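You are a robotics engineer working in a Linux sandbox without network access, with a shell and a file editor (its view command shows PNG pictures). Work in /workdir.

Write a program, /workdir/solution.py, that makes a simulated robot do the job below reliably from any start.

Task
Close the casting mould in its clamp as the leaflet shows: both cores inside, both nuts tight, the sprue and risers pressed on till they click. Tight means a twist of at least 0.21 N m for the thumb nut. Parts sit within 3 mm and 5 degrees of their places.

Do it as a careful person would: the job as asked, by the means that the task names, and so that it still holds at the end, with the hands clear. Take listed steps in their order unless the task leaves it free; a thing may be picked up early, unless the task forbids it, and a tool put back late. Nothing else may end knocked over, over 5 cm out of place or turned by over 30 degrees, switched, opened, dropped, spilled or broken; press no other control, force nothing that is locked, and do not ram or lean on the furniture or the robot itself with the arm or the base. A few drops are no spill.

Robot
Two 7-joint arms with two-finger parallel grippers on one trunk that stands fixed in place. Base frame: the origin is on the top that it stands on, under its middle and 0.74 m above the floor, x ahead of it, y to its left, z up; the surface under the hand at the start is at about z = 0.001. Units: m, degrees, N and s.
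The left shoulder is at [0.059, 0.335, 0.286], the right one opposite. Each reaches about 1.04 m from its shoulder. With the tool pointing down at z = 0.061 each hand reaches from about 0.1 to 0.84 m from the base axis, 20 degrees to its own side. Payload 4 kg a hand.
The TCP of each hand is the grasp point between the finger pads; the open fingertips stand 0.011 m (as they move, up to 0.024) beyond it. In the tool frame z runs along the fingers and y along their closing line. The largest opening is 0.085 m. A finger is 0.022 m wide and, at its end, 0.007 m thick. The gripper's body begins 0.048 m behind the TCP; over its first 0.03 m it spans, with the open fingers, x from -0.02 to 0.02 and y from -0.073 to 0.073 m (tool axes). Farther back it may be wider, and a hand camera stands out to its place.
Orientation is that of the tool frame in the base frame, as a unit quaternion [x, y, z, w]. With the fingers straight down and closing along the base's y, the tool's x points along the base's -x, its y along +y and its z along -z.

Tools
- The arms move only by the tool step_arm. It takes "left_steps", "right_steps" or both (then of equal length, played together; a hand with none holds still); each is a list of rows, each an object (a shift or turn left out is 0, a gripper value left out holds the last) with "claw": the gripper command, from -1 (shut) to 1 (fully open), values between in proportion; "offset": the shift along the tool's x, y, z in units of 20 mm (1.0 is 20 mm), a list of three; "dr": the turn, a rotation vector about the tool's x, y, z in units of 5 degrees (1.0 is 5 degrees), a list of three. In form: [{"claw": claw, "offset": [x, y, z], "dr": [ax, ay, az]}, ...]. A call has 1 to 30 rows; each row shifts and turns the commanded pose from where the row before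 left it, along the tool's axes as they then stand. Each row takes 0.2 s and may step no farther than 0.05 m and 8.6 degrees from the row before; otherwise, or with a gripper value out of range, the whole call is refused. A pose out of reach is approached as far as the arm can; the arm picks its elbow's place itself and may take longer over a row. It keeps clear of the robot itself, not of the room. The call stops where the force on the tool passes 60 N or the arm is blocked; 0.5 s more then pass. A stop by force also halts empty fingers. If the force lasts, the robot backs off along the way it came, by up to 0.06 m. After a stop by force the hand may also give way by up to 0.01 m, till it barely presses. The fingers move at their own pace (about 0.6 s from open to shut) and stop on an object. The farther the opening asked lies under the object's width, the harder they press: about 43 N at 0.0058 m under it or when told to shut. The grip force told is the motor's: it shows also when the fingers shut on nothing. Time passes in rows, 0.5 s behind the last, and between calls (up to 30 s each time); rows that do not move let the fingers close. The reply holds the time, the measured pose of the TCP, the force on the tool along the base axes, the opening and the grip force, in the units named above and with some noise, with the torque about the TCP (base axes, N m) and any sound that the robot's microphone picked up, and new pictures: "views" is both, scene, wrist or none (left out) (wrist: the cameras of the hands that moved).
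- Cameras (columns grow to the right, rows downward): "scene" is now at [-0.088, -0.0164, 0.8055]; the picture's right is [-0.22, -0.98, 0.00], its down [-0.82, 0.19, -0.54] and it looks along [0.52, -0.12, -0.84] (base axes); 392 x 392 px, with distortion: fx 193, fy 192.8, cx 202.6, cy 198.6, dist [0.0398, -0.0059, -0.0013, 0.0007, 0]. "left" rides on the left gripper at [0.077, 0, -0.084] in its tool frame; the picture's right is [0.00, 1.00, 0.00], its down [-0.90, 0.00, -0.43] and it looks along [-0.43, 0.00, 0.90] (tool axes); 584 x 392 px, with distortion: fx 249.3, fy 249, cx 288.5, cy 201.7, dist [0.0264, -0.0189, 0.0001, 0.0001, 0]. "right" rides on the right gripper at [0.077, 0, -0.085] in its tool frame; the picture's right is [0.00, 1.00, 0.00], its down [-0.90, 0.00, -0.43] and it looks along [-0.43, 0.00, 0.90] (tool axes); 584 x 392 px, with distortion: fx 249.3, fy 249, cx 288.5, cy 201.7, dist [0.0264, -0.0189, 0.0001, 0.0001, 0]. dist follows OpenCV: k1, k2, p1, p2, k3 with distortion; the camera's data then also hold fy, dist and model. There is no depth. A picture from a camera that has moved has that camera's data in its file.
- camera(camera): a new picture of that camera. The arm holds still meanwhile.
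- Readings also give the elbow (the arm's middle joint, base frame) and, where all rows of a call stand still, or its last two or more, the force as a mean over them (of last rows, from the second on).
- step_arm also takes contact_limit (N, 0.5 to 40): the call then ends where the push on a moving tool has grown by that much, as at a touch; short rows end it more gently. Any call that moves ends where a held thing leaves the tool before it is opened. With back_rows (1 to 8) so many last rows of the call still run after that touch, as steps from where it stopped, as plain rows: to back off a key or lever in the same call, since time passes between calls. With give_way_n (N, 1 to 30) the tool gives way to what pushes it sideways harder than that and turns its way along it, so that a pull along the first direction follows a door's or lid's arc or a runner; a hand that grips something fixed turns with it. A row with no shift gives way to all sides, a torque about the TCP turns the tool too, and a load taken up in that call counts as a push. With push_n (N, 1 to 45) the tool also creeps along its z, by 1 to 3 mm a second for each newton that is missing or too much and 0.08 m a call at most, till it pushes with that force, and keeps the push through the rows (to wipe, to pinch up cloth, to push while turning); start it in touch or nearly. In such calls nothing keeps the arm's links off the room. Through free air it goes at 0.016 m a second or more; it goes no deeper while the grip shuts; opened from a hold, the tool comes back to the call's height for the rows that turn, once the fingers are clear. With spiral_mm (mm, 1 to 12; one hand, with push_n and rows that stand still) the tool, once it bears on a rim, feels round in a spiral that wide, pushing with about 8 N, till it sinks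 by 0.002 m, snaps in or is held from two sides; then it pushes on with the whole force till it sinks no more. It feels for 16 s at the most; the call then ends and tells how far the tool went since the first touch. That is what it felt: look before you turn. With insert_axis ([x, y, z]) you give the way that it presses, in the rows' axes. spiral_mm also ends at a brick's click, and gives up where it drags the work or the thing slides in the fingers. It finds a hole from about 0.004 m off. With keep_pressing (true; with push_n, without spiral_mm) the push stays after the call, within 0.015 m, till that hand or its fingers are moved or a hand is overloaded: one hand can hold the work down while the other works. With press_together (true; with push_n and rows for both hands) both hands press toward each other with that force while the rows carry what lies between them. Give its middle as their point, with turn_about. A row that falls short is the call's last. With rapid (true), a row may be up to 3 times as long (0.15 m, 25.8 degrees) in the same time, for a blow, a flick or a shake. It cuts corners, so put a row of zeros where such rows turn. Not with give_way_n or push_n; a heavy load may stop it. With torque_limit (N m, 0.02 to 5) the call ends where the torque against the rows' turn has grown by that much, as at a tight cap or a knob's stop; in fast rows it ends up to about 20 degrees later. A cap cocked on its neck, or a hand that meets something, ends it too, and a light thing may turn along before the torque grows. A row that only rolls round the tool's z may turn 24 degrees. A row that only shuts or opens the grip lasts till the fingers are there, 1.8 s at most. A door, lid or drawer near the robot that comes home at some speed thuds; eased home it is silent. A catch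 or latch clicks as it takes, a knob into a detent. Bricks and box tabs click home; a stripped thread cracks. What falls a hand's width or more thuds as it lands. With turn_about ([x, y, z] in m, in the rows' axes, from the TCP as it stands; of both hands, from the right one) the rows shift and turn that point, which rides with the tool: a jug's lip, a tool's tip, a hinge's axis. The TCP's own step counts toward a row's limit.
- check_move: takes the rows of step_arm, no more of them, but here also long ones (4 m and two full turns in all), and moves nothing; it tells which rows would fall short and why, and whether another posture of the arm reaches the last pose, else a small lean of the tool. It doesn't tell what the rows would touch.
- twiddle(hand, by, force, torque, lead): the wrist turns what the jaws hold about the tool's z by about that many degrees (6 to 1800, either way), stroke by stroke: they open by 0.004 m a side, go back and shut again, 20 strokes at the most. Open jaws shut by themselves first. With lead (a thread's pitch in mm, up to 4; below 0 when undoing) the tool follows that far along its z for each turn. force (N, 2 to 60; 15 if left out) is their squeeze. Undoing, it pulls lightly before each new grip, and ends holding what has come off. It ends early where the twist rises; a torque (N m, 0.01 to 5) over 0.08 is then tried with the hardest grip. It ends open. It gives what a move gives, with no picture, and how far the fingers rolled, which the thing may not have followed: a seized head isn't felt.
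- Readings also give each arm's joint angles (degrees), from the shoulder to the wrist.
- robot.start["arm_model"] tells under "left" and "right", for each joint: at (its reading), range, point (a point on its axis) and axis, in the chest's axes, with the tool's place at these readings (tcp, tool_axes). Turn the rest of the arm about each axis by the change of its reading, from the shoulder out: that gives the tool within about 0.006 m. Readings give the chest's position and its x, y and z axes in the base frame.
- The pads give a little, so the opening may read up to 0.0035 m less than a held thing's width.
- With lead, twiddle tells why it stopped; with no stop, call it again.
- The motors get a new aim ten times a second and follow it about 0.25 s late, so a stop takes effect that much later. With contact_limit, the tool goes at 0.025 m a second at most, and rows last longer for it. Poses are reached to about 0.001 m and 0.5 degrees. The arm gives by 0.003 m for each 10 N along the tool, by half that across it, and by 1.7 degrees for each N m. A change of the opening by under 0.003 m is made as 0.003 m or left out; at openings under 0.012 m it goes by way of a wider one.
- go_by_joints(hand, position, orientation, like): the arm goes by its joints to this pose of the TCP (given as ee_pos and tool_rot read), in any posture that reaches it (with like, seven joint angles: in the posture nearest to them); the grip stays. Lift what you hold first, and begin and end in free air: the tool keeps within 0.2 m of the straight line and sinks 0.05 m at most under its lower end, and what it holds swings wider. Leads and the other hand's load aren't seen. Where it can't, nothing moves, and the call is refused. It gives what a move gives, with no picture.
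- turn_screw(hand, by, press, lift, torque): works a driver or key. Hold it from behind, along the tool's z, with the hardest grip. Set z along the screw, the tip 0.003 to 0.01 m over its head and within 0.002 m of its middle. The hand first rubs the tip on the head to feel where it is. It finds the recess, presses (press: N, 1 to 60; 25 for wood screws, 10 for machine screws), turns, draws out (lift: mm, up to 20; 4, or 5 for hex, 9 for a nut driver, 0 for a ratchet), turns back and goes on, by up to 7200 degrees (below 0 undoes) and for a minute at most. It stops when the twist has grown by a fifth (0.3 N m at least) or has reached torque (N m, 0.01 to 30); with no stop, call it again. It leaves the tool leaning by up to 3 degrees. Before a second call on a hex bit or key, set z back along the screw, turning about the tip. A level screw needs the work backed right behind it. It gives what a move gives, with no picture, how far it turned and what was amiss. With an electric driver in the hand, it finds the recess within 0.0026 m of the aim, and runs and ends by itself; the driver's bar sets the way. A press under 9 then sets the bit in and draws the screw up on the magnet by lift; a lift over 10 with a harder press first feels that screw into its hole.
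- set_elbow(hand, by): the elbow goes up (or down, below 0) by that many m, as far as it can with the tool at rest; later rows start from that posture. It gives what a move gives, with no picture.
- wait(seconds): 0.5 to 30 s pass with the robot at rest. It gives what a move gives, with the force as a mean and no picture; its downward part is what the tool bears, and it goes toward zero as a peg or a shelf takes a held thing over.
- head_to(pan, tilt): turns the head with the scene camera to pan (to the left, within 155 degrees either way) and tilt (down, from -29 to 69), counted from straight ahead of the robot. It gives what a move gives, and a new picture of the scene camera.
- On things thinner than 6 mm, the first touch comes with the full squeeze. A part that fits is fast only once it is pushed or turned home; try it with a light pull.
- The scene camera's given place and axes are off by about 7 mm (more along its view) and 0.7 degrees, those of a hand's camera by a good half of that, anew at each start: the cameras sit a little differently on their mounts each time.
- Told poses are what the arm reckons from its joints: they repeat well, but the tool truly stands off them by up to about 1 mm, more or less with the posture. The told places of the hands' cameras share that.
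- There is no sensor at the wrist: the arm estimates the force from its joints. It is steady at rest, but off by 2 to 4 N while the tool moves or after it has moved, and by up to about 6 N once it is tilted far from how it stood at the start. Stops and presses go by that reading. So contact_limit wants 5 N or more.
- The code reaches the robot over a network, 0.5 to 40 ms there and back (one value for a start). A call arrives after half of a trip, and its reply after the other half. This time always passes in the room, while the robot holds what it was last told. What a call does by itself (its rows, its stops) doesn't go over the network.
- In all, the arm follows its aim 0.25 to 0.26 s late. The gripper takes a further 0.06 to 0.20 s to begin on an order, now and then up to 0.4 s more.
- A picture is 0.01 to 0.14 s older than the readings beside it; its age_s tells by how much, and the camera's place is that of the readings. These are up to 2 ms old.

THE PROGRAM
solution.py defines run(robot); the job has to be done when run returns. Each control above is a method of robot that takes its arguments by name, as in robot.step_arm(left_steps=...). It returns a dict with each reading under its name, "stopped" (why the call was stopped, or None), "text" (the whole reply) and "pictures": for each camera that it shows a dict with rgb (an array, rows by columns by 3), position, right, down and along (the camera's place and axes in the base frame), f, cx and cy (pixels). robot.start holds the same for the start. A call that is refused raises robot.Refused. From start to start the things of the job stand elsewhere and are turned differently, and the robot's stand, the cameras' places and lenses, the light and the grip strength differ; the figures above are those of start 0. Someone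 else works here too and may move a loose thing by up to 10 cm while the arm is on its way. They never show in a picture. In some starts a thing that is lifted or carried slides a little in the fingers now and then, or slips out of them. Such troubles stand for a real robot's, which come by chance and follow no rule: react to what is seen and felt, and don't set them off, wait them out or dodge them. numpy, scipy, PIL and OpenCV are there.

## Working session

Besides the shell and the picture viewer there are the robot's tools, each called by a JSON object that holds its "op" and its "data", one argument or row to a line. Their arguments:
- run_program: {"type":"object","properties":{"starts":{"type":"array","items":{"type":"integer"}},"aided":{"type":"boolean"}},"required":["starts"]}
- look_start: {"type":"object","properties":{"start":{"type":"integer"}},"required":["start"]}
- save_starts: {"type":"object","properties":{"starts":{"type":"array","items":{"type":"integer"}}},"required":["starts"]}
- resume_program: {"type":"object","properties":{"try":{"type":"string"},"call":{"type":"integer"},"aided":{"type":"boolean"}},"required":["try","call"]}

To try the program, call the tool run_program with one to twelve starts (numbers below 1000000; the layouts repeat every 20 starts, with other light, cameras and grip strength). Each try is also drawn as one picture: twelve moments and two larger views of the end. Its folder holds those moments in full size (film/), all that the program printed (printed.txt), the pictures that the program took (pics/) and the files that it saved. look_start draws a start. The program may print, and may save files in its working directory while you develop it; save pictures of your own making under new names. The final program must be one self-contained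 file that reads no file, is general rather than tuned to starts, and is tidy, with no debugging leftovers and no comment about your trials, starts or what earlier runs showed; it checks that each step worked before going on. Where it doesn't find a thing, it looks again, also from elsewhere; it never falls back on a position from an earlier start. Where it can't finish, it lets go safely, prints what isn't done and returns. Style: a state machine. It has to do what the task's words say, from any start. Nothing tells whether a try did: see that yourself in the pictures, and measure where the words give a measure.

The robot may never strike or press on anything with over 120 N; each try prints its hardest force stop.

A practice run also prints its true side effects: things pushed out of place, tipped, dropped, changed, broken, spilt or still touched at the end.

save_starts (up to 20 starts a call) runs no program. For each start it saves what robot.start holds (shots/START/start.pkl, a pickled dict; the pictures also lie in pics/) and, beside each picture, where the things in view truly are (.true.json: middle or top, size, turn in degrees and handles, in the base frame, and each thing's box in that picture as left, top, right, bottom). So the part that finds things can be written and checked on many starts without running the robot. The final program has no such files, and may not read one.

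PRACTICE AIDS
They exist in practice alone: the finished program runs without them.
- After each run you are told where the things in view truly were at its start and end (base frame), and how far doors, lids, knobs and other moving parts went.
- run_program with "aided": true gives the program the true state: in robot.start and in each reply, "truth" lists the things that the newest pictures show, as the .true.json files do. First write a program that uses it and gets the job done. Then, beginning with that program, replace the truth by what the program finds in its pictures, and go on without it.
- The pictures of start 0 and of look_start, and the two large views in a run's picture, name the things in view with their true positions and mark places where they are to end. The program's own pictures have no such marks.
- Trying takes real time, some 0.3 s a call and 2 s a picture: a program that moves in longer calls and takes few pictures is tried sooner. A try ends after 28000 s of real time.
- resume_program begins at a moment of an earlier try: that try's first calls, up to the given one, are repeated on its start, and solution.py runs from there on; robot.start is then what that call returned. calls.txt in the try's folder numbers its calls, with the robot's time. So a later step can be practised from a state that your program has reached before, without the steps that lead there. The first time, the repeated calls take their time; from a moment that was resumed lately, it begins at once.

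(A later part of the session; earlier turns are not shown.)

```bash
cd /workdir; cat dev/s35*.py dev/s40*.py dev/s50*.py
```

```text
# ---------------------------------------------------------------- finding things

# Ranges of log(red / green) and log(blue / green), and the least log(brightness) of a lit face.
COLOURS = {
    "green": [((-0.45, -0.14), (-0.33, -0.05), 3.0)],
    "white": [((-0.08, 0.24), (-0.30, 0.12), 5.05)],
    "blue": [((-0.60, -0.06), (0.06, 0.55), 4.8)],
    "pink": [((0.25, 1.30), (-0.08, 0.35), 4.0)],
    "red": [((0.50, 2.50), (-0.60, 0.00), 3.5)],
    "tan": [((0.12, 0.50), (-0.90, -0.25), 4.3)],
    "yellow": [((0.05, 0.70), (-3.00, -0.55), 3.5)],
    "brass": [((0.05, 0.70), (-3.00, -0.50), 3.5), ((-0.05, 0.15), (-1.00, -0.12), 5.25)],
}
SURE = 0.45  # the support from which a part counts as being there


def tint(colours, name, lit=False):
    """How well each colour goes by the name, from 0 to 1; unless lit, it may lie in shade."""
    red, green, blue = np.moveaxis(np.log(colours + 8), -1, 0)
    best = 0
    for reds, blues, brightness in COLOURS[name]:
        dark = (brightness - (0 if lit else 1.1) - (red + green + blue) / 3) / 0.3
        off = [np.maximum(low - ratio, ratio - high) / 0.08
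               for ratio, (low, high) in ((red - green, reds), (blue - green, blues))]
        best = np.maximum(best, (1 - np.maximum(dark, np.maximum(*off))).clip(0, 1))
    return best


@dataclass(eq=False)
class Thing:
    """A part at a pose, and how well the pictures bear that out, from 0 to 1."""
    part: Part
    pose: np.ndarray
    score: float = 0.0     # strict: tells the part from other things
    support: float = 0.0   # lenient about shade: tells whether a known part is still there

    @property
    def middle(self):
        return apply(self.pose, [0, 0, self.part.height / 2])

    @property
    def upright(self):
        return lean(self.pose) < 45

    @property
    def lying(self):
        return 45 <= lean(self.pose) < 135

    @property
    def aloft(self):
        return bool(self.corners[:, 2].min() > TABLE + 5 * MM)

    @property
    def corners(self):
        return apply(self.pose, np.vstack(self.part.shape.hulls))


def bodies(things, but=None):
    return [(thing.part.shape, thing.pose) for thing in things if thing is not but]


def resting(part, pose):
    """The pose moved so that the part rests on z = 0 with its middle over the origin."""
    thing = Thing(part, pose)
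    return shifted(pose, -np.r_[thing.middle[:2], thing.corners[:, 2].min()])


def rests(part):
    """The part's ways to rest, each as its poses all the way round."""
    for pitch in part.pitches:
        lying = pitch % 180 != 0
        step = np.degrees(5 * MM / np.linalg.norm(np.ptp(part.shape.skin, axis=0)))
        yaws = np.arange(0, 360 if lying else part.period or 1, step)
        yield np.array([frame(yaw=yaw) @ resting(part, frame(pitch=pitch)) for yaw in yaws])


def outline_match(view, part, poses, reach, count=None, covers=None):
    """For each pose, how much of the outline has the part's colour within and another without."""
    samples = part.shape.samples[(part.shape.samples[:, 6:9] != part.shape.samples[:, 9:12]).any(1)]
    if count:
        samples = samples[::len(samples) // count + 1]
    local = inv(view.camera) @ poses
    turn, shift = local[:, :3, :3], local[:, :3, 3]
    eyes = -np.einsum("nji,nj->ni", turn, shift)
    front_a, front_b = (eyes @ samples[:, k:k + 3].T > (samples[:, k:k + 3] * samples[:, :3]).sum(1) for k in (6, 9))
    which, index = np.nonzero(front_a != front_b)
    points, tangents, outward = samples[index, :3], samples[index, 3:6], samples[index, 6:9] + samples[index, 9:12]
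    across = unit(np.cross(tangents, points - eyes[which]))
    across *= reach * np.sign((across * outward).sum(1, keepdims=True))
    inner, outer = (view.pixels(np.einsum("nij,nj->ni", turn[which], points + side * across) + shift[which])
                    for side in (-1, 1))
    within, without = view.colours(inner), view.colours(outer)
    contrast = np.linalg.norm(np.log((within + 8) / (without + 8)), axis=1) / 0.3
    good = tint(within, part.colour) * contrast.clip(0, 1) * (1 - 0.4 * tint(without, part.colour, lit=True))
    shown = view.inside(outer, 0)
    if covers is not None:
        shown &= view.shows(apply(poses[0], points + across), [*covers, (part.shape, poses[0])])
    counted = np.maximum(np.bincount(which, shown, len(poses)), 0.5 * np.bincount(which, minlength=len(poses)))
    return np.bincount(which, good * shown, len(poses)) / counted.clip(1)


def judge(views, thing, support, covers):
    """Score a fitted thing by its edges and colour; little of it in sight counts as nothing."""
    shape, strict, lenient = thing.part.shape, [], []
    points = apply(thing.pose, shape.skin[::len(shape.skin) // 300 + 1])
    points = thing.middle + 0.85 * (points - thing.middle)
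    for view in views:
        shown = view.shows(points, covers)
        colours = view.colours(view.project(points[shown]))
        share = tint(colours, thing.part.colour).mean() if shown.mean() > 0.3 else 0.0
        strict.append(min(1, share / 0.9) * outline_match(view, thing.part, thing.pose[None], 2 * MM, covers=covers)[0])
        lenient.append(min(1, share / 0.3))
    return replace(thing, score=float(support * min(strict)), support=float(support * min(lenient)))


def refine(views, thing, spread, covers=(), reaches=(3, 2, 1.5)):
    """Fit the thing; spread is how far it may be off: sideways, in height (mm), in tilt, in yaw."""
    pivot = frame(thing.middle)
    rest = inv(pivot) @ thing.pose
    side, height, tilt, yaw = spread
    x, support = fit(lambda x: [(view, thing.part.shape, pivot @ nudge(x) @ rest, view.camera) for view in views],
                     [side * MM, side * MM, height * MM, tilt, tilt, yaw], reaches, covers)
    return judge(views, Thing(thing.part, pivot @ nudge(x) @ rest), support, covers)


def grid(x0, x1, y0, y1, step):
    """Points on the table."""
    x, y = np.meshgrid(np.arange(x0, x1, step), np.arange(y0, y1, step), indexing="ij")
    return np.c_[x.ravel(), y.ravel(), np.full(x.size, TABLE)]


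def search(view, part, places, covers=()):
    """The likeliest sightings of the part resting at any of the places."""
    found = []
    for poses in rests(part):
        ring = np.c_[circle(0.7 * part.width, sides=6), np.full(6, 2 * Thing(part, poses[0]).middle[2])]
        ring[:, 2] -= part.width / 4 * (lean(poses[0]) % 180 > 1)
        near = places[tint(view.colours(view.project(places[:, None] + ring)), part.colour, lit=True).mean(1) > 0.4]
        tried = np.repeat(poses[None], len(near), 0)
        tried[:, :, :3, 3] += near[:, None]
        tried = tried.reshape(-1, 4, 4)
        for count, keep in ((20, 15000), (100, 2000)):
            if len(tried) > keep:
                batches = np.array_split(tried, len(tried) // 5000 + 1)
                scores = np.concatenate([outline_match(view, part, some, 3 * MM, count) for some in batches])
                tried = tried[np.argsort(-scores)[:keep]]
        scores = outline_match(view, part, tried, 2.2 * MM) if len(tried) else np.zeros(1)
        for _ in range(5):
            if scores.max() < 0.3:
                break
            best = Thing(part, tried[scores.argmax()])
            thing = refine([view], best, (2, 0.7, 0.3, 5), covers, (4, 2, 1.5))
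            if len(poses) > 1 and 0.1 < thing.support < 0.85:
                turned = np.array([shifted(pose, thing.middle - Thing(part, pose).middle) for pose in poses])
                other = Thing(part, turned[outline_match(view, part, turned, MM).argmax()])
                thing = max(thing, refine([view], other, (2, 0.7, 0.3, 5), covers), key=lambda each: each.score)
            found.append(thing)
            middles = tried[:, :3, 3] + tried[:, :3, 2] * part.height / 2
            scores[np.linalg.norm(middles - best.middle, axis=1) < 0.8 * part.width] = 0
    return found


def distinct(things):
    """The things, best first, without those that take up a better one's room."""
    kept = []
    for thing in sorted(things, key=lambda thing: -thing.score):
        if all(np.linalg.norm((thing.middle - other.middle)[:2]) > (thing.part.girth + other.part.girth) / 2
               for other in kept):
            kept.append(thing)
    return kept


def fit_held(view, part, held, spread, covers, reaches=(3, 2, 1.5)):
    """Fit a held part's pose in the tool frame; spread is in mm and degrees along the tool's axes."""
    def pose(x):
        return slid(held, part, x)

    spread = np.array(spread) * [MM, MM, MM, 1, 1, 1]
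    return pose(fit(lambda x: [(view, part.shape, view.tool @ pose(x), view.camera)], spread, reaches, covers)[0])


def slid(held, part, x):
    """A held pose after a shift and a turn between the pads."""
    pads = frame([0, 0, fingertip(part.width) - 6 * MM])
    return pads @ nudge(x) @ inv(pads) @ held


def follow_slide(view, part, held, down, covers):
    """The pose of a held part that may have slid the way down (in the tool frame) or swung."""
    def merit(pose):
        """Mainly the edges that run across the picture tell of a slide."""
        seen = Sighting(view, part.shape, view.tool @ pose, view.camera, covers, 2)
        met = np.minimum(2 * seen.weights, 1) * (np.abs(seen.misses(part.shape, view.tool @ pose, view.camera)) < 1.2)
        across = seen.normals[:, 1] ** 2 + 0.1
        return met @ across / max(across.sum(), 5)

    slides = np.array([np.r_[down * far * MM, 0, turn, 0] for far in range(-3, 19) for turn in range(-24, 25, 3)])
    starts = np.array([slid(held, part, x) for x in slides])
    tolls = 4 * np.linalg.norm(slides[:, :3], axis=1) + 0.012 * np.abs(slides[:, 4]) + 0.04 * slides.any(1)
    outlines = 0.4 * outline_match(view, part, view.tool @ starts, 1.5 * MM) - tolls
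    tried = np.flatnonzero((slides[:, 4] == 0) | (outlines > np.sort(outlines)[-25]))
    best = max(tried, key=lambda index: outlines[index] + merit(starts[index]))
    if not slides[best].any():
        return fit_held(view, part, held, [0.05, 0.05, 0.5, 0.05, 0.1, 0.05], covers)
    return fit_held(view, part, starts[best], [0.15, 0.1, 0.8, 0.1, 0.3 if slides[best, 4] == 0 else 1.5, 0.1], covers)


def find_mat(view, centre):
    """The edges (near, far, right, left) of the green mat round the centre, in the centre's frame."""
    step = 4 * MM
    points = grid(-0.3, 0.3, -0.4, 0.4, step)
    green = tint(view.colours(view.project(apply(centre, points * [1, 1, 0]))), "green") > 0.6
    patch = cv2.morphologyEx(green.reshape(len(np.unique(points[:, 0])), -1).astype(np.uint8),
                             cv2.MORPH_OPEN, np.ones((3, 3), np.uint8))
    labels = cv2.connectedComponents(patch)[1].ravel()
    around = labels[(np.linalg.norm(points[:, :2], axis=1) < 0.11) & (labels > 0)]
    if not len(around):
        return None
    inside = points[labels == np.bincount(around).argmax()]
    return np.percentile(inside[:, :2], [0.5, 99.5], axis=0).T.ravel() + np.array([-1, 1, -1, 1]) * step / 2


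def fit_mount(views, clamp):
    """From views all round the clamp: the camera's pose on the tool, and the clamp's pose."""
    mount = np.eye(4)

    def moved(x):
        return clamp @ nudge([x[6], x[7], 0, 0, 0, x[8]])

    for shape, reaches in ((PLATE, (12, 8, 5, 3)), (CLAMP.shape, (3, 2, 1.5))):
        x, support = fit(lambda x: [(view, shape, moved(x), view.camera @ mount @ nudge(x)) for view in views],
                         [4 * MM] * 3 + [0.4] * 3 + [5 * MM, 5 * MM, 3], reaches)
        mount, clamp = mount @ nudge(x), moved(x)
    return views[0].mount @ mount, clamp, support


def sits(views, thing, covers):
    """Whether the views show the thing at its pose, well within what the job allows."""
    seen = refine(views, thing, (1.5, 1.5, 1.0, 2), covers, (4, 2, 1.5))
    off = np.linalg.norm(seen.middle - thing.middle)
    return seen.support > SURE and off < 2.3 * MM and lean(seen.pose) < 3.5


# ---------------------------------------------------------------- room to move

class Terrain:
    """How high things stand on the table, in cells of a millimetre."""

    ORIGIN, SIZE = np.array([-0.1, -0.7]), np.array([850, 1400])

    def __init__(self, shapes):
        self.maps = {0: np.full(self.SIZE, TABLE, np.float32)}
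        hulls = [apply(pose, hull) for shape, pose in shapes for hull in shape.hulls]
        for hull in sorted(hulls, key=lambda points: points[:, 2].max()):
            corners = np.round((hull[:, :2] - self.ORIGIN) / MM)[:, ::-1].astype(np.int32)
            cv2.fillConvexPoly(self.maps[0], cv2.convexHull(corners), float(hull[:, 2].max()))

    def cells(self, points):
        return tuple(np.round((points[:, :2] - self.ORIGIN) / MM).astype(int).clip(0, self.SIZE - 1).T)

    def heights(self, points, margin=0):
        """The height of all that lies within margin mm beside each point."""
        if margin not in self.maps:
            disc = cv2.getStructuringElement(cv2.MORPH_ELLIPSE, (2 * margin + 1,) * 2)
            self.maps[margin] = cv2.dilate(self.maps[0], disc)
        return self.maps[margin][self.cells(points)]

    def headroom(self, points, margin):
        return float((points[:, 2] - self.heights(points, margin)).min())

    def space(self, points):
        """How far each point is from anything that stands on the table."""
        bare = (self.maps[0] < TABLE + MM).astype(np.uint8)
        return cv2.distanceTransform(bare, cv2.DIST_L2, 5)[self.cells(points)] * MM

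    def tightness(self, tool, opening):
        """A cost for the lack of room round the hand; infinite if it would touch."""
        hand, points = apply(tool, HAND.skin), apply(tool, fingers(opening).skin)
        if self.headroom(hand, 4) < 4 * MM or self.headroom(points, 1) < 0.4 * MM:
            return np.inf
        return 60 * (self.headroom(hand, 8) < 8 * MM) + next(
            cost for margin, cost in ((8, 0), (4, 15), (2, 50), (1, 150)) if self.headroom(points, margin) >= 0.4 * MM)


def block(x0, x1, y0, y1, height):
    """A box on the table, in m."""
    outline = rectangle(x1 - x0, y1 - y0, (x0 + x1) / 2, (y0 + y1) / 2) / MM
    return Shape(1000).solid(outline, 0, height / MM, edges="")


# ---------------------------------------------------------------- arms

class Trouble(Exception):
    """A step did not go as planned."""


def tool_pose(position, yaw, tilt=0.0):
    """The tool pointing down, its camera toward the robot at yaw 0; tilt raises the camera's side."""
    return frame(position, yaw, tilt) @ DOWN


def tool_yaw(pose):
    return heading(pose, 1) - 90


class Arm:
    """One arm with its gripper and camera."""

    WRIST = np.array([0, 0, -0.31])

    def __init__(self, robot, readings, name):
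        self.robot, self.readings, self.name = robot, readings, name
        self.side = 1 if name == "left" else -1
        self.shoulder = np.array(readings["chest position"]) + readings["arm_model"][name]["point"][1]
        self.rest = self.above(self.shoulder + [0.25, 0.22 * self.side, 0.08])
        self.mount = None          # the camera's pose in the tool frame
        self.offset = np.zeros(3)  # makes this arm's readings agree with the other's
        self.clicked = False       # whether a click was heard since this was last cleared

    def read(self, what):
        return self.readings[f"{self.name}_{what}"]

    @property
    def pose(self):
        out = np.eye(4)
        out[:3, :3] = Rotation.from_quat(self.read("tool_rot")).as_matrix()
        out[:3, 3] = self.read("ee_pos") + self.offset
        return out

    def call(self, method, **arguments):
        reply = getattr(self.robot, method)(**arguments)
        self.readings.update(reply)
        self.clicked |= any(sound in str(reply.get("heard")) for sound in ("snap", "click"))
        return reply

    def look(self):
        picture = self.call("camera", camera=self.name)["pictures"][self.name]
        view = View(picture, self.pose, self.read("opening"), self.mount)
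        self.mount = view.mount
        return view

    def polar(self, pose):
        """The wrist's level distance and bearing from the shoulder, and the twist.

        The twist is the tool's yaw counted from where its camera faces the shoulder,
        which the last joint cannot pass.
        """
        x, y, _ = apply(pose, self.WRIST) - self.shoulder
        bearing = np.degrees(np.arctan2(y, x))
        return np.array([np.hypot(x, y), bearing, (tool_yaw(pose) - bearing) % 360])

    def above(self, position, twist=180):
        """The tool pointing down at a position with the given twist."""
        return tool_pose(position, self.polar(tool_pose(position, 0))[1] + twist)

    def strain(self, pose):
        """How awkward a pose is for this arm; infinite if it is not to be tried."""
        radius, bearing, twist = self.polar(pose)
        span = np.linalg.norm(apply(pose, self.WRIST) - self.shoulder)
        freedom = 150 - 2 * (180 - lean(pose))
        if radius < 0.26 or span > 0.71 or abs(twist - 180) > freedom or abs(bearing) > 90:
            return np.inf
        crossing = max(0, -self.side * bearing - 55)
        return 20 * ((twist - 180) / freedom) ** 2 + 30 * ((radius - 0.46) / 0.22) ** 4 + 1.5 * crossing

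    def detour(self, start, goal):
        """A cost for how far the wrist has to turn."""
        return abs(self.polar(goal)[2] - self.polar(start)[2]) / 12

    def line(self, start, goal, step=0.035):
        """Poses from start to goal: the wrist swings round the shoulder and turns the way it can."""
        first, last = self.polar(start), self.polar(goal)
        a, b = frame(yaw=-first[1:].sum()) @ start, frame(yaw=-last[1:].sum()) @ goal
        tilt, change = turn_between(a, b), last - first
        length = np.linalg.norm(goal[:3, 3] - start[:3, 3]) * 1.15
        count = int(max(length / step, (abs(change[1:].sum()) + np.linalg.norm(tilt)) / 8, abs(change[1]) / 4)) + 1
        poses = []
        for share in np.arange(1, count + 1) / count:
            radius, bearing, twist = first + share * change
            pose = frame(yaw=bearing + twist) @ a @ nudge(np.r_[0, 0, 0, tilt * share])
            pose[:3, 3] = self.shoulder + apply(frame(yaw=bearing), [radius, 0, 0]) - pose[:3, :3] @ self.WRIST
            pose[2, 3] = start[2, 3] + share * (goal[2, 3] - start[2, 3])
            poses.append(pose)
        return poses

    def rows(self, poses):
        """The rows that lead from the first pose through the others."""
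        return [{"offset": (apply(inv(a), b[:3, 3]) / 0.02).tolist(), "dr": (turn_between(a, b) / 5).tolist()}
                for a, b in zip(poses, poses[1:])]

    def path(self, goals, step=0.035):
        """Poses from the present one through the goals, pausing at each so that no corner is cut."""
        poses = [self.pose]
        for goal in goals:
            if np.abs(goal - poses[-1]).max() > 1e-4:
                poses += self.line(poses[-1], goal, step) + [goal]
        return poses

    def can_move(self, goals):
        poses = self.path(goals)
        coarse = poses[:-1:max(3, len(poses) // 28 + 1)] + poses[-1:]
        reply = self.robot.check_move(**{f"{self.name}_steps": self.rows(coarse)})
        return "fall short" not in reply["text"]

    def play(self, rows, **options):
        for first in range(0, len(rows), 30):
            reply = self.call("step_arm", **{f"{self.name}_steps": rows[first:first + 30]}, **options)
            if reply["stopped"]:
                break
        return reply

    def move(self, goals, step=0.035):
        reply = self.play(self.rows(self.path(goals, step)) or [{}])
        short = np.linalg.norm(self.pose[:3, 3] - goals[-1][:3, 3])
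        if reply["stopped"] or short > 0.006 or np.linalg.norm(turn_between(self.pose, goals[-1])) > 3:
            raise Trouble(f"the {self.name} arm fell short of its goal ({reply['stopped']})")

    def lift(self, height, step=0.015, **options):
        """Go straight up, or down if the height is below zero."""
        count = int(abs(height) / step) + 1
        row = {"offset": (self.pose[2, :3] * height / count / 0.02).tolist()}
        return self.play([row] * count + [{}], **options)

    def settle(self, goal, point=(0, 0, 0), tolerance=0.25 * MM, tries=4):
        """Bring a point of the tool to its goal; tiny steps only take effect as part of a hop."""
        for _ in range(tries):
            pose = self.pose
            error, turn = apply(goal, point) - apply(pose, point), turn_between(pose, goal)
            if np.linalg.norm(error[:2]) < tolerance and abs(error[2]) < 0.8 * MM and np.linalg.norm(turn) < 0.45:
                return
            aim = goal
            if np.linalg.norm(error) < 1.2 * MM and np.linalg.norm(turn) < 0.7:
                aim = pose @ nudge(0.7 * np.r_[apply(inv(pose), goal[:3, 3]), turn])
            hop = UP * 3 * MM
            poses = [pose, shifted(pose, hop), *self.line(shifted(pose, hop), shifted(aim, hop), 0.01)]
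            self.play(self.rows(poses + [shifted(aim, hop / 2), aim]))

    def grip(self, opening):
        """Drive the jaws to an opening; 0 shuts them with the full squeeze."""
        self.play([{"claw": float(np.clip(opening / 0.0425 - 1, -1, 1))}])

    def go_home(self):
        """Go to the resting place in the posture that all other moves begin from."""
        if self.pose[2, 3] < self.rest[2, 3] - 0.02:
            self.lift(self.rest[2, 3] - self.pose[2, 3], 0.035)
        self.call("go_by_joints", hand=self.name, position=self.rest[:3, 3].tolist(),
                  orientation=Rotation.from_matrix(self.rest[:3, :3]).as_quat().tolist(),
                  like=[41, 5, 0, 100, 0, 75, 0])
```

```bash
cd /workdir; cat dev/s60*.py dev/x_debug.py; ls; ls runs 2>/dev/null | tail
```

```text
# ---------------------------------------------------------------- planning

@dataclass
class Move:
    """One way to take a thing and put it somewhere."""
    grasp: np.ndarray       # the tool in the part's frame
    width: float            # of the part between the jaws
    cost: float = 0
    opening: float = 0      # of the jaws before they close
    arm: Arm = None
    goal: np.ndarray = None
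    into_seat: bool = False


def asides(part):
    """How far a grasp may lie off the part's middle, each with its cost."""
    near, far = (16 * MM, 28 * MM) if part.period == 180 else (3 * MM, 6 * MM)
    return [(0, 0), (near, 20), (-near, 20), (far, 50), (-far, 50)]


def axial_grasps(part):
    """Grasps along an upright part's axis; they cost more when off centre or shallow."""
    top = UP * (part.tips + fingertip(part.width))
    return [Move(tool_pose(top + UP * higher, turn) @ frame([aside, 0, 0]), part.width, cost + 13 * higher / MM)
            for turn in np.arange(0, 360, part.period or 15) for aside, cost in asides(part)
            for higher in (0, 3.5 * MM)]


def any_grasps(thing):
    """Grasps from above or aslant, across the thing, end to end or corner to corner, however it rests."""
    part, skin, grasps = thing.part, apply(thing.pose, thing.part.shape.skin), []
    waist, low, high = apply(thing.pose, UP * 0.63 * part.height), skin[:, 2].min(), skin[:, 2].max()
    turns = np.arange(0, 360, 15 if thing.lying else 90 if part.period >= 90 else 30)
    for turn, tilt, roll in product(turns, (0, 20, -20, 35, -35), (0, 15, -15)):
        lengthwise, skew = thing.lying and turn % 180 == 0, thing.lying and turn % 90 != 0
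        if roll and (part.period or not lengthwise):
            continue
        sunk = np.sin(np.radians(np.abs([tilt, roll]))) @ [11 * MM, part.width / 2 + 8 * MM]
        ends = [(10 * MM, 80), (-10 * MM, 80)] if lengthwise else []
        for higher, (aside, cost) in product((0, 10 * MM), asides(part) + ends):
            height = max(low + 1.8 * MM + sunk, high - 20 * MM) + higher
            tool = frame([*waist[:2], height], tool_yaw(thing.pose) + turn, tilt, roll) @ DOWN @ frame([aside, 0, 0])
            x, y, z = apply(inv(tool), skin).T
            within, deep = (np.abs(x) < 11 * MM) & (z < 2 * MM), z < -4 * MM
            if not (within & deep).any() or np.ptp(y[within & deep]) < 0.8 * part.width or np.ptp(y[within]) > 0.081:
                continue
            width = np.ptp(y[within])
            if skew and (max(abs(x[y.argmax()]), abs(x[y.argmin()])) > 9 * MM
                         or abs(x[y.argmax()] - x[y.argmin()]) > 0.27 * width):
                continue
            tool = tool @ frame([0, y[within].min() + width / 2, -fingertip(width)])
            cost += 2 * abs(tilt) + 4 * abs(roll) + 4 * higher / MM + 25 * (width > part.width + 2 * MM) + 50 * skew
            grasps.append(Move(inv(thing.pose) @ tool, width, cost))
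    return grasps


def leaning_grasp(thing, tilt):
    """A grasp, leaning toward the end that is to come up, for turning the thing by a right angle."""
    yaw = tool_yaw(thing.pose)
    ahead = frame(yaw=yaw)[:3, 0]
    reach = thing.corners @ ahead
    tips = thing.middle + ahead * (reach.min() + max(0.55 * np.ptp(reach), 11 * MM) - thing.middle @ ahead)
    tips[2] = thing.corners[:, 2].min() + 2.2 * MM + 11 * MM * np.sin(np.radians(tilt))
    tool = tool_pose(tips, yaw, tilt) @ frame([0, 0, -fingertip(thing.part.width)])
    return Move(inv(thing.pose) @ tool, thing.part.width, 2 * abs(tilt - 45))


def cheapest(moves, surcharge, count):
    """So many of the moves, once a surcharge that is slow to work out has been added to their costs."""
    kept = []
    for move in sorted(moves, key=lambda move: move.cost):
        if move.cost == np.inf or len(kept) == count and move.cost > kept[-1].cost:
            break
        move.cost += surcharge(move)
        if move.cost < np.inf:
            kept = sorted(kept + [move], key=lambda move: move.cost)[:count]
    return kept


class Bench:
    """What is known of the table: the mat, the parts that are built up and the loose ones."""

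    def __init__(self, arms, clamp, edges):
        self.arms = arms
        self.centre = Bench.square(clamp)
        self.near, self.far, self.right, self.left = edges
        self.built = [Thing(CLAMP, clamp)]
        self.loose = []
        self.update()

    @staticmethod
    def square(clamp):
        """A frame at the clamp whose x points away from the robot."""
        return frame(clamp[:3, 3], wrap(heading(clamp), 90))

    def update(self, but=None):
        """Map the room that the hands have, leaving out the thing that is to be taken."""
        leaflet = [block(self.far + 0.005 * k, self.far + 0.2, -1, 1, 0.01 * (k + 1)) for k in range(27)]
        other_kits = [block(self.near, self.far, self.left + 0.02, 1, 0.08),
                      block(self.near, self.far, -1, self.right - 0.02, 0.08)]
        column = Shape(1000).solid(circle(110), 0, 300, edges="")
        shapes = bodies(self.built + self.loose, but) + [(shape, self.centre) for shape in leaflet]
        shapes += [(column, frame(foot * [1, 1, 0])) for foot in (0 * UP, *(arm.shoulder for arm in self.arms))]
        self.known = Terrain(shapes)
        self.wary = Terrain(shapes + [(shape, self.centre) for shape in other_kits])

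    def beyond_mat(self, points):
        """How far the points go over the mat's sides, toward the other kits."""
        y = apply(inv(self.centre), np.atleast_2d(points))[:, 1]
        return max(0.0, y.max() - self.left, self.right - y.min())

    def places(self, points):
        """The points raised onto the flat parts that are built up there."""
        flat = Shape()
        flat.hulls = [apply(thing.pose, hull) for thing in self.built for hull in thing.part.shape.hulls
                      if np.ptp(hull[:, 0]) > 0.05]
        return np.c_[points[:, :2], Terrain([(flat, np.eye(4))]).heights(points)]

    def unlikely(self, thing):
        """How much less a sighting counts for lying off the mat, on the mould or within it."""
        skin = apply(thing.pose, thing.part.shape.skin)
        within = np.any([shape.holds(apply(inv(pose), skin)) for shape, pose in bodies(self.built)], axis=0)
        return 4 * self.beyond_mat(thing.middle) + 0.25 * thing.aloft + 2 * within.mean()

    def area(self, margin, step):
        """Points on the mat and so far round it, but not on the leaflet."""
        points = grid(self.near - margin, min(self.far, self.far + margin), self.right - margin, self.left + margin, step)
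        return apply(self.centre, points * [1, 1, 0])

    def raised(self, pose, opening, load=None):
        """The pose, lifted as far as it takes to keep the hand and its load well clear."""
        points = np.vstack([fingers(opening).skin, HAND.skin] + ([] if load is None else [load]))
        return shifted(pose, UP * max(0, 0.012 - self.wary.headroom(apply(pose, points), 10)))

    def route(self, arm, start, goal, opening, load=None):
        """The lowest clear way from start to goal: up, across and down."""
        level = 0.0
        for pose in [start, *arm.line(start, goal, 0.012)]:
            height = self.raised(pose, opening, load)[2, 3]
            level = max(level, height if height > pose[2, 3] else 0)
        return [shifted(pose, UP * max(0, level - pose[2, 3])) for pose in (start, goal)] + [goal]

    def vantages(self, arm, thing, twist):
        """Poses for a close look at the thing: best where nothing hides it and near the twist."""
        def cost(pose):
            eye = (pose @ arm.mount)[:3, 3]
            hidden = [shape.hides(apply(inv(at), thing.corners), apply(inv(at), eye))
                      for shape, at in bodies(self.built + self.loose, thing)]
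            return (arm.strain(pose) + abs(wrap(arm.polar(pose)[2] - twist)) / 3
                    + 200 * np.any(hidden, axis=0).mean() + 500 * pose[2, 3])

        poses = [arm.above(thing.middle + UP * 0.07, each) @ frame([-0.045, 0, 0]) for each in range(45, 316, 30)]
        return sorted((self.raised(pose, WIDE) for pose in poses), key=cost)

    def tightness(self, tool, opening):
        if lean(tool) < 160:
            return self.wary.tightness(tool, opening)
        tips = apply(tool, np.vstack(fingers(opening).hulls[::2]))
        return self.known.tightness(tool, opening) + self.beyond_mat(tips) / MM

    def free_poses(self, thing, rest):
        """The thing resting that way on the roomiest spots of the mat, each with a cost for the way there."""
        spots = self.area(-0.03, 0.025)
        room = self.known.space(spots)
        spots = spots[room > min(0.03 + np.ptp(thing.part.shape.skin, axis=0).max() / 2, room.max() - 5 * MM)]
        turns = [frame(yaw=yaw) @ resting(thing.part, rest) for yaw in range(0, 360, 30)]
        return [(shifted(turn, spot), 100 * np.linalg.norm(spot - thing.middle)) for spot in spots for turn in turns]

    def handy_poses(self, thing, active):
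        """Free poses in which the thing, resting as it does, is easy to take up for its next move."""
        rest = frame(pitch=min(thing.part.pitches, key=lambda pitch: abs(pitch - lean(thing.pose))))
        poses = self.free_poses(thing, rest)
        if thing.upright:
            return poses
        grasp = leaning_grasp(Thing(thing.part, poses[0][0]), 45).grasp
        rated = [(pose, cost + min(3 * arm.strain(pose @ grasp) + 30 * (arm is not active) for arm in self.arms))
                 for pose, cost in poses]
        rated = [(pose, cost + self.wary.tightness(pose @ grasp, thing.part.width + 24 * MM))
                 for pose, cost in rated if cost < np.inf]
        return [(pose, cost) for pose, cost in rated if cost < np.inf]

    def best_moves(self, arm, thing, grasps, goals):
        """The few cheapest moves with room for the hand among the grasps and goals."""
        def at_thing(move):
            tight, move.opening = min((self.tightness(thing.pose @ move.grasp, opening) + extra, opening)
                                      for opening, extra in ((min(move.width + 14 * MM, WIDE), 0),
                                                             (min(move.width + 7 * MM, WIDE), 30)))
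            return tight

        def at_goal(move):
            return self.tightness(move.goal @ move.grasp, min(move.width + 9 * MM, WIDE))

        def effort(start, goal):
            return arm.strain(goal) + arm.detour(start, goal)

        picks = [replace(pick, arm=arm, cost=pick.cost + effort(arm.pose, thing.pose @ pick.grasp)) for pick in grasps]
        picks = cheapest(picks, at_thing, 4000 // max(len(goals), 1) + 1)
        moves = [replace(pick, goal=goal, cost=pick.cost + cost + effort(thing.pose @ pick.grasp, goal @ pick.grasp))
                 for pick in picks for goal, cost in goals]
        return cheapest(moves, at_goal, 5)

    def direct_moves(self, arm, thing, seat):
        """Moves that bring an upright thing into its seat, or turn another one by a right angle."""
        part = thing.part
        if thing.upright:
            if lean(thing.pose) > 15 or thing.aloft:
                return []
            moves = self.best_moves(arm, thing, axial_grasps(part), [(seat @ turn, 0) for turn in part.symmetries])
            return [replace(move, into_seat=True) for move in moves]
        goals, moves = self.free_poses(thing, frame(pitch=0 if thing.lying else part.pitches[1])), []
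        for turn in [np.eye(4)] if thing.lying else part.symmetries:
            same = Thing(part, thing.pose @ turn)
            found = self.best_moves(arm, same, [leaning_grasp(same, tilt) for tilt in (45, 35, 55)], goals)
            moves += [replace(move, grasp=turn @ move.grasp, goal=move.goal @ inv(turn)) for move in found]
        return moves

    def plan(self, thing, seat, active):
        """Yield moves for the thing, best first; after the easy direct ones, also moves to a handier place."""
        def ranked(moves):
            return sorted(moves, key=lambda move: move.cost + 30 * (move.arm is not active))

        self.update(but=thing)
        moves = [] if seat is None else [move for arm in self.arms for move in self.direct_moves(arm, thing, seat)]
        yield from ranked(move for move in moves if move.cost <= 100)
        moves = [move for move in moves if move.cost > 100]
        for arm in self.arms:
            found = self.best_moves(arm, thing, any_grasps(thing), self.handy_poses(thing, arm))
            moves += [replace(move, cost=move.cost + 100) for move in found]
        yield from ranked(moves)

    def feasible(self, thing, move):
        """Whether the arm can go through the whole move from where it is."""
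        arm, pick, load = move.arm, thing.pose @ move.grasp, apply(inv(move.grasp), thing.part.shape.skin)
        return arm.can_move(self.route(arm, arm.pose, pick, move.opening)
                            + self.route(arm, pick, move.goal @ move.grasp, move.width, load))


# ================================================================ DEV ONLY
import pickle, time, os, traceback
np.set_printoptions(precision=2, suppress=True, linewidth=200)
DBG = dict(n=0, job=None, state='', last=None)
import builtins
_LOG = None
_TN = {'lower mould half': 'lower mould half', 'core': 'window core', 'upper mould half': 'upper mould half', 'clamp bar': 'clamp bar', 'thumb nut': 'thumb nut', 'riser': 'vent riser', 'sprue': 'pouring sprue'}
def _log(*a):
    global _LOG
    _LOG = _LOG or open('log.txt', 'w')
    builtins.print('%6.1f' % DBG['job'].arms[0].readings['t'], *a, file=_LOG, flush=True)
def print(*a):
    _log('!!', *a); builtins.print('%.0f' % DBG['job'].arms[0].readings['t'], *a)
def _pose(p):
    return '[%.1f %.1f %.1f] y%.1f l%.1f' % (*(p[:3, 3] * 1e3), wrap(tool_yaw(p)), lean(p))
def _true(view, part, pose):
    ts = [t for t in (getattr(view, 'truth', None) or []) if t['name'] == _TN.get(part.name)]
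    if not ts: return ''
    m = Thing(part, pose).middle
    t = min(ts, key=lambda t: np.linalg.norm(np.array(t['centre']) - m))
    return 'TRUE-est %s tilt %s' % ((np.array(t['centre']) - m) * 1e3, t.get('tilt'))
def _mark(view, part, pose):
    if hasattr(view, 'file'):
        view.items.append((part.name, pose)); _save(view)
def _save(v):
    pickle.dump(dict(rgb=v.rgb, focal=v.focal, centre=v.centre, dist=v.dist, camera=v.camera, tool=v.tool, opening=v.opening, items=v.items, truth=v.truth, built=v.built), open(v.file, 'wb'))
_look = Arm.look
def look(self):
    v = _look(self); v.file = 'v%03d_%s_%s.pkl' % (DBG['n'], DBG['state'], self.name[0]); DBG['n'] += 1
    v.items = []; v.built = [(t.part.name, t.pose) for t in DBG['job'].bench.built] if DBG['job'].bench else []; v.opening = self.read('opening'); v.truth = self.readings.get('truth'); _save(v); DBG['last'] = v; return v
Arm.look = look
_call = Arm.call
def call(self, method, **kw):
    r = _call(self, method, **kw)
    opts = {k: v for k, v in kw.items() if k in ('contact_limit', 'push_n', 'spiral_mm', 'torque_limit', 'give_way_n')}
    extra = [l[:200] for l in r['text'].split('\n') if not l.startswith(('left_', 'right_', 'chest', 'head', 't:', 'truth')) and 'joints allow' not in l] if method != 'camera' else []
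    if opts or r['stopped'] or r.get('heard'):
        _log('     ', opts, _pose(self.pose), 'F', self.read('force'), 'T', self.read('ft_torque'), 'op', self.read('opening'), self.read('finger_force'), r.get('heard') or '', ' | '.join(e.split('; the commanded')[0] for e in extra))
        if r.get('heard') and 'snap' not in str(r['heard']): print('heard', r['heard'], DBG['state'])
    return r
Arm.call = call
_move = Arm.move
def move(self, goals, *a):
    start = self.pose
    try: _move(self, goals, *a)
    except Trouble:
        _log('    SHORT', _pose(start), self.polar(start), '->', [_pose(g) for g in goals], self.polar(goals[-1]), 'at', _pose(self.pose), self.read('joint angles'), self.read('elbow'), [l for l in self.readings['text'].split('\n') if not l.startswith(('left_', 'right_', 'chest', 'head', 't:', 'truth'))]); raise
Arm.move = move
_can = Arm.can_move
def can(self, goals):
    ok = _can(self, goals)
    if not ok: _log('    cannot', self.name[0], _pose(goals[-1]))
    return ok
Arm.can_move = can
def _held(name, f):
    def g(view, part, held, *a, **k):
        outer = not DBG.get('inheld'); DBG['inheld'] = True
        h = f(view, part, held, *a, **k)
        if outer:
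            DBG['inheld'] = False; _mark(view, part, view.tool @ h)
            _log('    ' + name, h[:3, 3] * 1e3, 'change', (h[:3, 3] - held[:3, 3]) * 1e3, turn_between(np.eye(4), h @ inv(held)), view.file[:4], _true(view, part, view.tool @ h))
            if name == 'slide' and np.linalg.norm(h[:3, 3] - held[:3, 3]) > 1.5 * MM: print('slide', part.name, np.round((h[:3, 3] - held[:3, 3]) * 1e3, 1), view.file[:4])
        return h
    return g
fit_held = _held('held', fit_held); follow_slide = _held('slide', follow_slide)
_refine = refine
def refine(views, thing, spread, *a, **k):
    r = _refine(views, thing, spread, *a, **k)
    if not DBG.get('quiet'):
        _log('    fit%d %s %.2f/%.2f' % (len(views), thing.part.name[:5], r.score, r.support), _pose(r.pose), 'moved', (r.middle - thing.middle) * 1e3, views[-1].file[:4], _true(views[-1], thing.part, r.pose)); _mark(views[-1], thing.part, r.pose)
    return r
_search = search
def search(*a, **k):
    DBG['quiet'] = True; r = _search(*a, **k); DBG['quiet'] = False; return r
_fit_mount = fit_mount
def fit_mount(views, clamp):
    r = _fit_mount(views, clamp); _log('    mount', r[0][:3, 3] * 1e3, turn_between(views[0].mount, r[0]), _pose(r[1]), '%.2f' % r[2]); return r
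def _dump(j):
    b = j.bench
    pickle.dump(dict(mounts=[a.mount for a in j.arms], offsets=[a.offset for a in j.arms], arm=j.arms.index(j.arm), edges=(b.near, b.far, b.right, b.left), built=[(t.part.name, t.pose) for t in b.built], tight=j.nuts_tight), open('state_%07.1f.pkl' % j.arms[0].readings['t'], 'wb'))
def _restore(j, f):
    d = pickle.load(open(f, 'rb')); P = {p.name: p for p in (CLAMP, LOWER, CORE, UPPER, BAR, NUT, SPRUE, RISER)}
    for a, m, o in zip(j.arms, d['mounts'], d['offsets']): a.mount, a.offset = m, o
    j.arm = j.arms[d['arm']]; j.bench = Bench(j.arms, d['built'][0][1], d['edges']); j.bench.built = [Thing(P[n], p) for n, p in d['built']]; j.bench.update(); j.nuts_tight = d['tight']
def _wrap(name):
    f = getattr(Job, name)
    def g(self):
        DBG['state'] = name; t0 = time.process_time()
        if name == 'next_step': _dump(self)
        else: _log(name, self.arm.name[0], self.step.part.name if self.bench and len(self.bench.built) < len(STEPS) else '')
        r = f(self)
        if name == 'find_clamp': _log('    mat', np.array([self.bench.near, self.bench.far, self.bench.right, self.bench.left]) * 1e3)
        if name == 'survey':
            _log('    loose', ', '.join('%s %.2f (%.0f %.0f) l%.0f' % (t.part.name[:5], t.score, *t.middle[:2] * 1e3, lean(t.pose)) for t in self.bench.loose), 'cpu %.1f' % (time.process_time() - t0), DBG['last'].file[:4])
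            for t in self.bench.loose: _mark(DBG['last'], t.part, t.pose)
        if name == 'examine':
            _mark(DBG['last'], self.target.part, self.target.pose)
            _log('    target %s %.2f' % (self.target.part.name[:5], self.target.score), _pose(self.target.pose), 'cpu %.1f' % (time.process_time() - t0), DBG['last'].file[:4], _true(DBG['last'], self.target.part, self.target.pose))
        if name == 'choose':
            m = self.move
            _log('    plan', m.arm.name[0], 'cost %.0f op %.0f' % (m.cost, m.opening * 1e3), 'tw %.0f>%.0f' % (m.arm.polar(self.target.pose @ m.grasp)[2], m.arm.polar(m.goal @ m.grasp)[2]), 'tilt %.0f' % (180 - lean(self.target.pose @ m.grasp)), 'seat' if m.into_seat else _pose(m.goal), 'cpu %.1f' % (time.process_time() - t0))
        if name in ('insert',): _log('    over seat %.2f' % (self.height_over_seat() * 1e3))
        return r
    g.__name__ = name; setattr(Job, name, g)
for _n in 'prepare find_clamp next_step survey examine choose approach grasp carry set_down align insert press release check run_down tighten recover finish give_up'.split():
    _wrap(_n)
RESUME = None
def run(robot):
    j = DBG['job'] = Job(robot)
    if RESUME:
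        _restore(j, RESUME); j.prepare = j.next_step
    j.run()
a.png
b.png
bak
dev
dev_old
m1.png
m2.png
pics
runs
shots
solution.py
start0
tab.py
016_start1
016_start2
016_start3
017_start0
017_start1
017_start16
017_start18
017_start3
017_start8
018_start18
```

```bash
cd /workdir; tail -40 runs/018_start18/log.txt | cut -c1-260; grep -n "ghost\|riser 0.30" runs/017_start16/log.txt | cut -c1-300
```

```text
 888.5 press r riser
 893.0       {'contact_limit': 6} [389.6 15.8 128.8] y-90.2 l179.9 F [-1.3, 1.1, 3.7] T [-0.11, -0.26, 0.22] op 0.0 37.1  
 894.1       {'push_n': 10} [389.9 16.0 128.0] y-90.2 l179.9 F [-0.5, 0.5, 9.7] T [-0.04, -0.04, 0.34] op 0.0 36.8  
 895.2       {'push_n': 15} [389.9 16.3 127.6] y-90.2 l179.9 F [-1.0, -0.5, 14.6] T [-0.05, -0.03, 0.32] op 0.0 37.3  
 896.4       {'push_n': 20} [389.9 16.1 127.0] y-90.2 l179.6 F [-0.5, -0.2, 19.7] T [-0.07, 0.04, 0.33] op 0.0 36.8  
 897.5       {'push_n': 25} [389.8 15.8 127.0] y-90.2 l179.6 F [-2.2, -2.9, 27.0] T [-0.18, 0.14, 0.22] op 0.0 37.0 snap heard: snap
 899.7 check r riser
 909.4     fit3 riser 0.48/0.78 [389.1 17.7 70.1] y90.5 l0.3 moved [-0.06 -0.07  0.14] v002 TRUE-est [-1.09  0.19 -0.14] tilt 0
 909.4 !! check: the riser is not home
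338: 834.6     loose riser 0.86 (164 31) l94, riser 0.30 (185 31) l180 cpu 0.5 v088
```

```bash
cd /workdir; sed -n 330,365p runs/017_start16/log.txt | cut -c1-260; grep -n "push_n" runs/017_start18/log.txt | cut -c1-200 | head -30
```

```text
 817.4 release r riser
 819.6 press r riser
 825.1       {'contact_limit': 6} [288.7 75.0 128.9] y-90.3 l179.9 F [1.8, -0.8, 3.7] T [-0.12, 0.33, 0.1] op 0.0 28.7  stopped in row 7 (right hand): the force on the tool changed by as much as was asked
 826.2       {'push_n': 15} [289.2 75.7 127.6] y-90.3 l179.7 F [1.3, -3.1, 13.7] T [-0.06, 0.39, -0.01] op 0.0 28.7  
 827.3       {'push_n': 25} [288.3 74.9 127.4] y-90.3 l179.8 F [-3.2, -7.1, 26.1] T [-0.29, 0.19, 0.0] op 0.0 29.1 snap heard: snap
 829.7 check r riser
 829.7     fit1 riser 0.78/0.81 [288.0 72.7 70.4] y0.1 l0.4 moved [-0.3   0.64  0.39] v087 TRUE-est [ 0.11 -0.59 -0.39] tilt 0
 829.7 survey r riser
 834.6     loose riser 0.86 (164 31) l94, riser 0.30 (185 31) l180 cpu 0.5 v088
 834.6 examine r riser
 840.2     target riser 0.97 [180.7 30.2 10.5] y178.9 l93.8 cpu 1.0 v089 TRUE-est [ 0.27  0.45 -0.35] tilt 94
 840.2 choose r riser
 840.2     plan r cost 237 op 27 tw 104>210 tilt 0 [376.9 233.1 10.5] y-90.0 l93.8 cpu 0.6
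 840.2 approach r riser
 846.6     fit1 riser 0.00/0.00 [180.8 30.5 10.4] y179.5 l93.8 moved [ 0.1   0.07 -0.04] v090 TRUE-est [ 0.17  0.38 -0.32] tilt 94
 846.6     fit2 riser 0.00/0.00 [180.6 30.2 10.2] y179.0 l93.8 moved [-0.22 -0.11 -0.22] v090 TRUE-est [ 0.39  0.49 -0.1 ] tilt 94
 846.6     fit2 riser 0.00/0.00 [180.6 30.4 11.2] y179.2 l96.0 moved [-0.1  -0.05  0.08] v090 TRUE-est [ 0.28  0.43 -0.39] tilt 94
 846.6 !! approach: the riser is no longer where it was
 846.6 recover r riser
 848.9 survey r riser
 852.6     loose riser 0.87 (163 32) l94 cpu 0.5 v091
 852.6 examine r riser
 857.2     target riser 0.85 [180.5 30.0 10.3] y178.5 l93.8 cpu 1.0 v092 TRUE-est [ 0.43  0.56 -0.15] tilt 94
 857.2 choose r riser
 857.2     plan r cost 231 op 27 tw 104>210 tilt 0 [376.9 233.1 10.5] y-90.0 l93.8 cpu 0.7
 857.2 approach r riser
 862.5     fit1 riser 0.92/0.95 [180.9 30.2 10.3] y178.9 l93.8 moved [0.36 0.13 0.02] v093 TRUE-est [ 0.07  0.43 -0.18] tilt 94
 862.5     fit2 riser 0.84/0.88 [180.8 30.1 10.1] y178.9 l93.8 moved [-0.14 -0.1  -0.17] v093 TRUE-est [ 0.21  0.52 -0.01] tilt 94
 862.5     fit2 riser 0.87/0.92 [180.6 30.1 9.6] y178.7 l92.1 moved [-0.36 -0.08 -0.17] v093 TRUE-est [ 0.43  0.5  -0.01] tilt 94
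 862.5 grasp r riser
 864.3       {'contact_limit': 9} [159.2 30.7 28.2] y178.9 l180.0 F [1.7, 0.5, 2.0] T [-0.07, 0.24, 0.17] op 0.0269 0.1  
 865.2     held [21.46 -0.   17.97] change [-0.13 -0.   -0.01] [-0.    0.    0.01] v094 TRUE-est [0.34 0.41 0.99] tilt 94
 865.2 carry r riser
 871.1 set_down r riser
 871.1     slide [21.47 -0.   17.93] change [ 0.    0.   -0.04] [-0.    0.01 -0.  ] v095 TRUE-est [-0.83  0.69  0.95] tilt 94
 874.2       {'contact_limit': 7} [377.4 211.6 27.6] y-90.1 l179.9 F [1.2, 0.8, 3.2] T [-0.14, 0.1, 0.3] op 0.0125 38.5  
271: 728.3       {'push_n': 15} [389.8 43.5 134.3] y150.2 l179.6 F [-3.6, 4.4, 15.1] T [0.07, -0.11, -0.02] op 0.0144 0.5  
272: 729.5       {'push_n': 25} [390.1 43.6 133.4] y150.2 l179.7 F [-5.5, 5.1, 24.4] T [0.04, 0.07, 0.08] op 0.0144 0.1  
273: 730.6       {'push_n': 35} [389.6 43.6 133.6] y150.2 l179.8 F [-7.4, 7.4, 37.0] T [0.28, 0.04, 0.07] op 0.0149 2.2 snap heard: snap
315: 801.1       {'push_n': 15} [390.8 75.7 127.5] y-90.2 l179.7 F [-2.1, -1.1, 13.6] T [-0.28, -0.29, 0.14] op 0.0 37.1  
316: 802.3       {'push_n': 25} [390.3 75.2 127.8] y-90.2 l179.8 F [-5.5, -5.5, 25.1] T [-0.63, -0.01, 0.15] op 0.0 37.1 snap heard: snap
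373: 894.5       {'push_n': 15} [390.6 15.9 127.7] y-90.2 l179.9 F [-1.9, -1.4, 14.8] T [-0.21, -0.1, 0.18] op 0.0 37.0  
374: 895.6       {'push_n': 25} [391.2 16.7 126.8] y-90.2 l179.8 F [-2.6, -1.6, 24.0] T [-0.38, -0.15, 0.16] op 0.0 37.0  
375: 896.8       {'push_n': 35} [391.4 16.8 126.3] y-90.2 l179.5 F [-4.2, -4.4, 35.6] T [-0.42, -0.08, 0.13] op 0.0 37.2  
376: 897.9       {'push_n': 45} [391.5 16.8 125.9] y-90.2 l179.5 F [-6.1, -6.8, 45.4] T [-0.49, 0.0, 0.15] op 0.0 37.2  
429:1006.8       {'push_n': 15} [390.3 16.0 127.9] y-90.2 l179.7 F [-2.1, -1.4, 13.6] T [-0.16, -0.05, 0.22] op 0.0 36.9  
430:1008.0       {'push_n': 25} [391.6 17.4 126.7] y-90.2 l179.4 F [-3.0, -2.0, 24.9] T [-0.29, -0.14, 0.11] op 0.0 36.8  
431:1009.1       {'push_n': 35} [391.8 17.5 126.3] y-90.2 l179.3 F [-5.0, -5.2, 34.7] T [-0.38, -0.07, 0.14] op 0.0 36.8  
432:1010.2       {'push_n': 45} [392.1 17.4 125.9] y-90.2 l179.3 F [-7.2, -7.7, 44.4] T [-0.44, -0.01, 0.13] op 0.0 37.0  
475:1085.0       {'push_n': 15} [390.1 15.8 127.7] y-90.5 l179.8 F [-2.2, 0.3, 13.8] T [-0.36, -0.1, 0.19] op 0.0 37.2  
476:1086.1       {'push_n': 25} [391.6 17.0 126.6] y-90.5 l179.5 F [-2.2, -3.1, 23.7] T [-0.13, -0.09, 0.3] op 0.0 36.8  
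477:1087.2       {'push_n': 35} [391.7 17.0 126.1] y-90.6 l179.4 F [-4.1, -6.4, 35.2] T [-0.19, -0.06, 0.29] op 0.0 37.1  
478:1088.4       {'push_n': 45} [391.9 17.2 125.7] y-90.5 l179.3 F [-6.1, -8.8, 44.6] T [-0.25, 0.0, 0.3] op 0.0 36.5  
521:1158.3       {'push_n': 15} [389.5 15.4 127.8] y-89.8 l179.6 F [-1.4, -1.6, 14.2] T [-0.23, 0.05, 0.05] op 0.0 36.6  
522:1159.5       {'push_n': 25} [390.5 16.6 126.8] y-89.8 l179.4 F [-2.1, -3.4, 23.3] T [-0.08, 0.02, 0.1] op 0.0 36.5  
523:1160.6       {'push_n': 35} [391.1 16.5 126.2] y-89.8 l179.4 F [-4.6, -6.2, 34.8] T [-0.14, 0.04, 0.07] op 0.0 37.1  
524:1161.7       {'push_n': 45} [391.3 16.5 125.9] y-89.8 l179.2 F [-6.8, -8.5, 44.5] T [-0.17, 0.12, 0.1] op 0.0 37.1  
572:1244.4       {'push_n': 15} [390.2 16.0 127.8] y-89.8 l179.8 F [-2.1, -2.0, 12.9] T [-0.04, -0.26, 0.14] op 0.0 36.4  
573:1245.5       {'push_n': 25} [391.8 17.1 126.6] y-89.8 l179.5 F [-1.7, -3.9, 23.7] T [-0.09, -0.02, 0.21] op 0.0 36.7  
574:1246.7       {'push_n': 35} [392.0 17.2 126.1] y-89.8 l179.5 F [-4.6, -7.1, 35.3] T [-0.16, 0.06, 0.22] op 0.0 36.7  
575:1247.8       {'push_n': 45} [392.2 17.3 125.7] y-89.8 l179.4 F [-6.8, -9.6, 44.9] T [-0.24, 0.11, 0.22] op 0.0 36.9  
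618:1317.6       {'push_n': 15} [391.0 16.7 127.8] y-90.0 l179.6 F [-1.5, -0.8, 15.2] T [-0.19, 0.0, 0.12] op 0.0 36.3  
619:1318.8       {'push_n': 25} [391.9 17.5 126.4] y-90.2 l179.4 F [-2.9, -2.8, 24.4] T [-0.12, -0.2, 0.15] op 0.0 37.0  
620:1319.9       {'push_n': 35} [392.1 17.5 125.9] y-90.2 l179.4 F [-5.5, -5.8, 35.9] T [-0.2, -0.12, 0.15] op 0.0 37.2  
621:1321.0       {'push_n': 45} [392.1 17.5 125.9] y-90.0 l179.2 F [-7.7, -8.3, 45.3] T [-0.25, -0.07, 0.15] op 0.0 37.1  
669:1386.1       {'push_n': 15} [390.0 16.5 127.6] y-90.2 l179.5 F [-2.7, -2.1, 14.5] T [-0.09, -0.27, 0.29] op 0.0 36.9  
```

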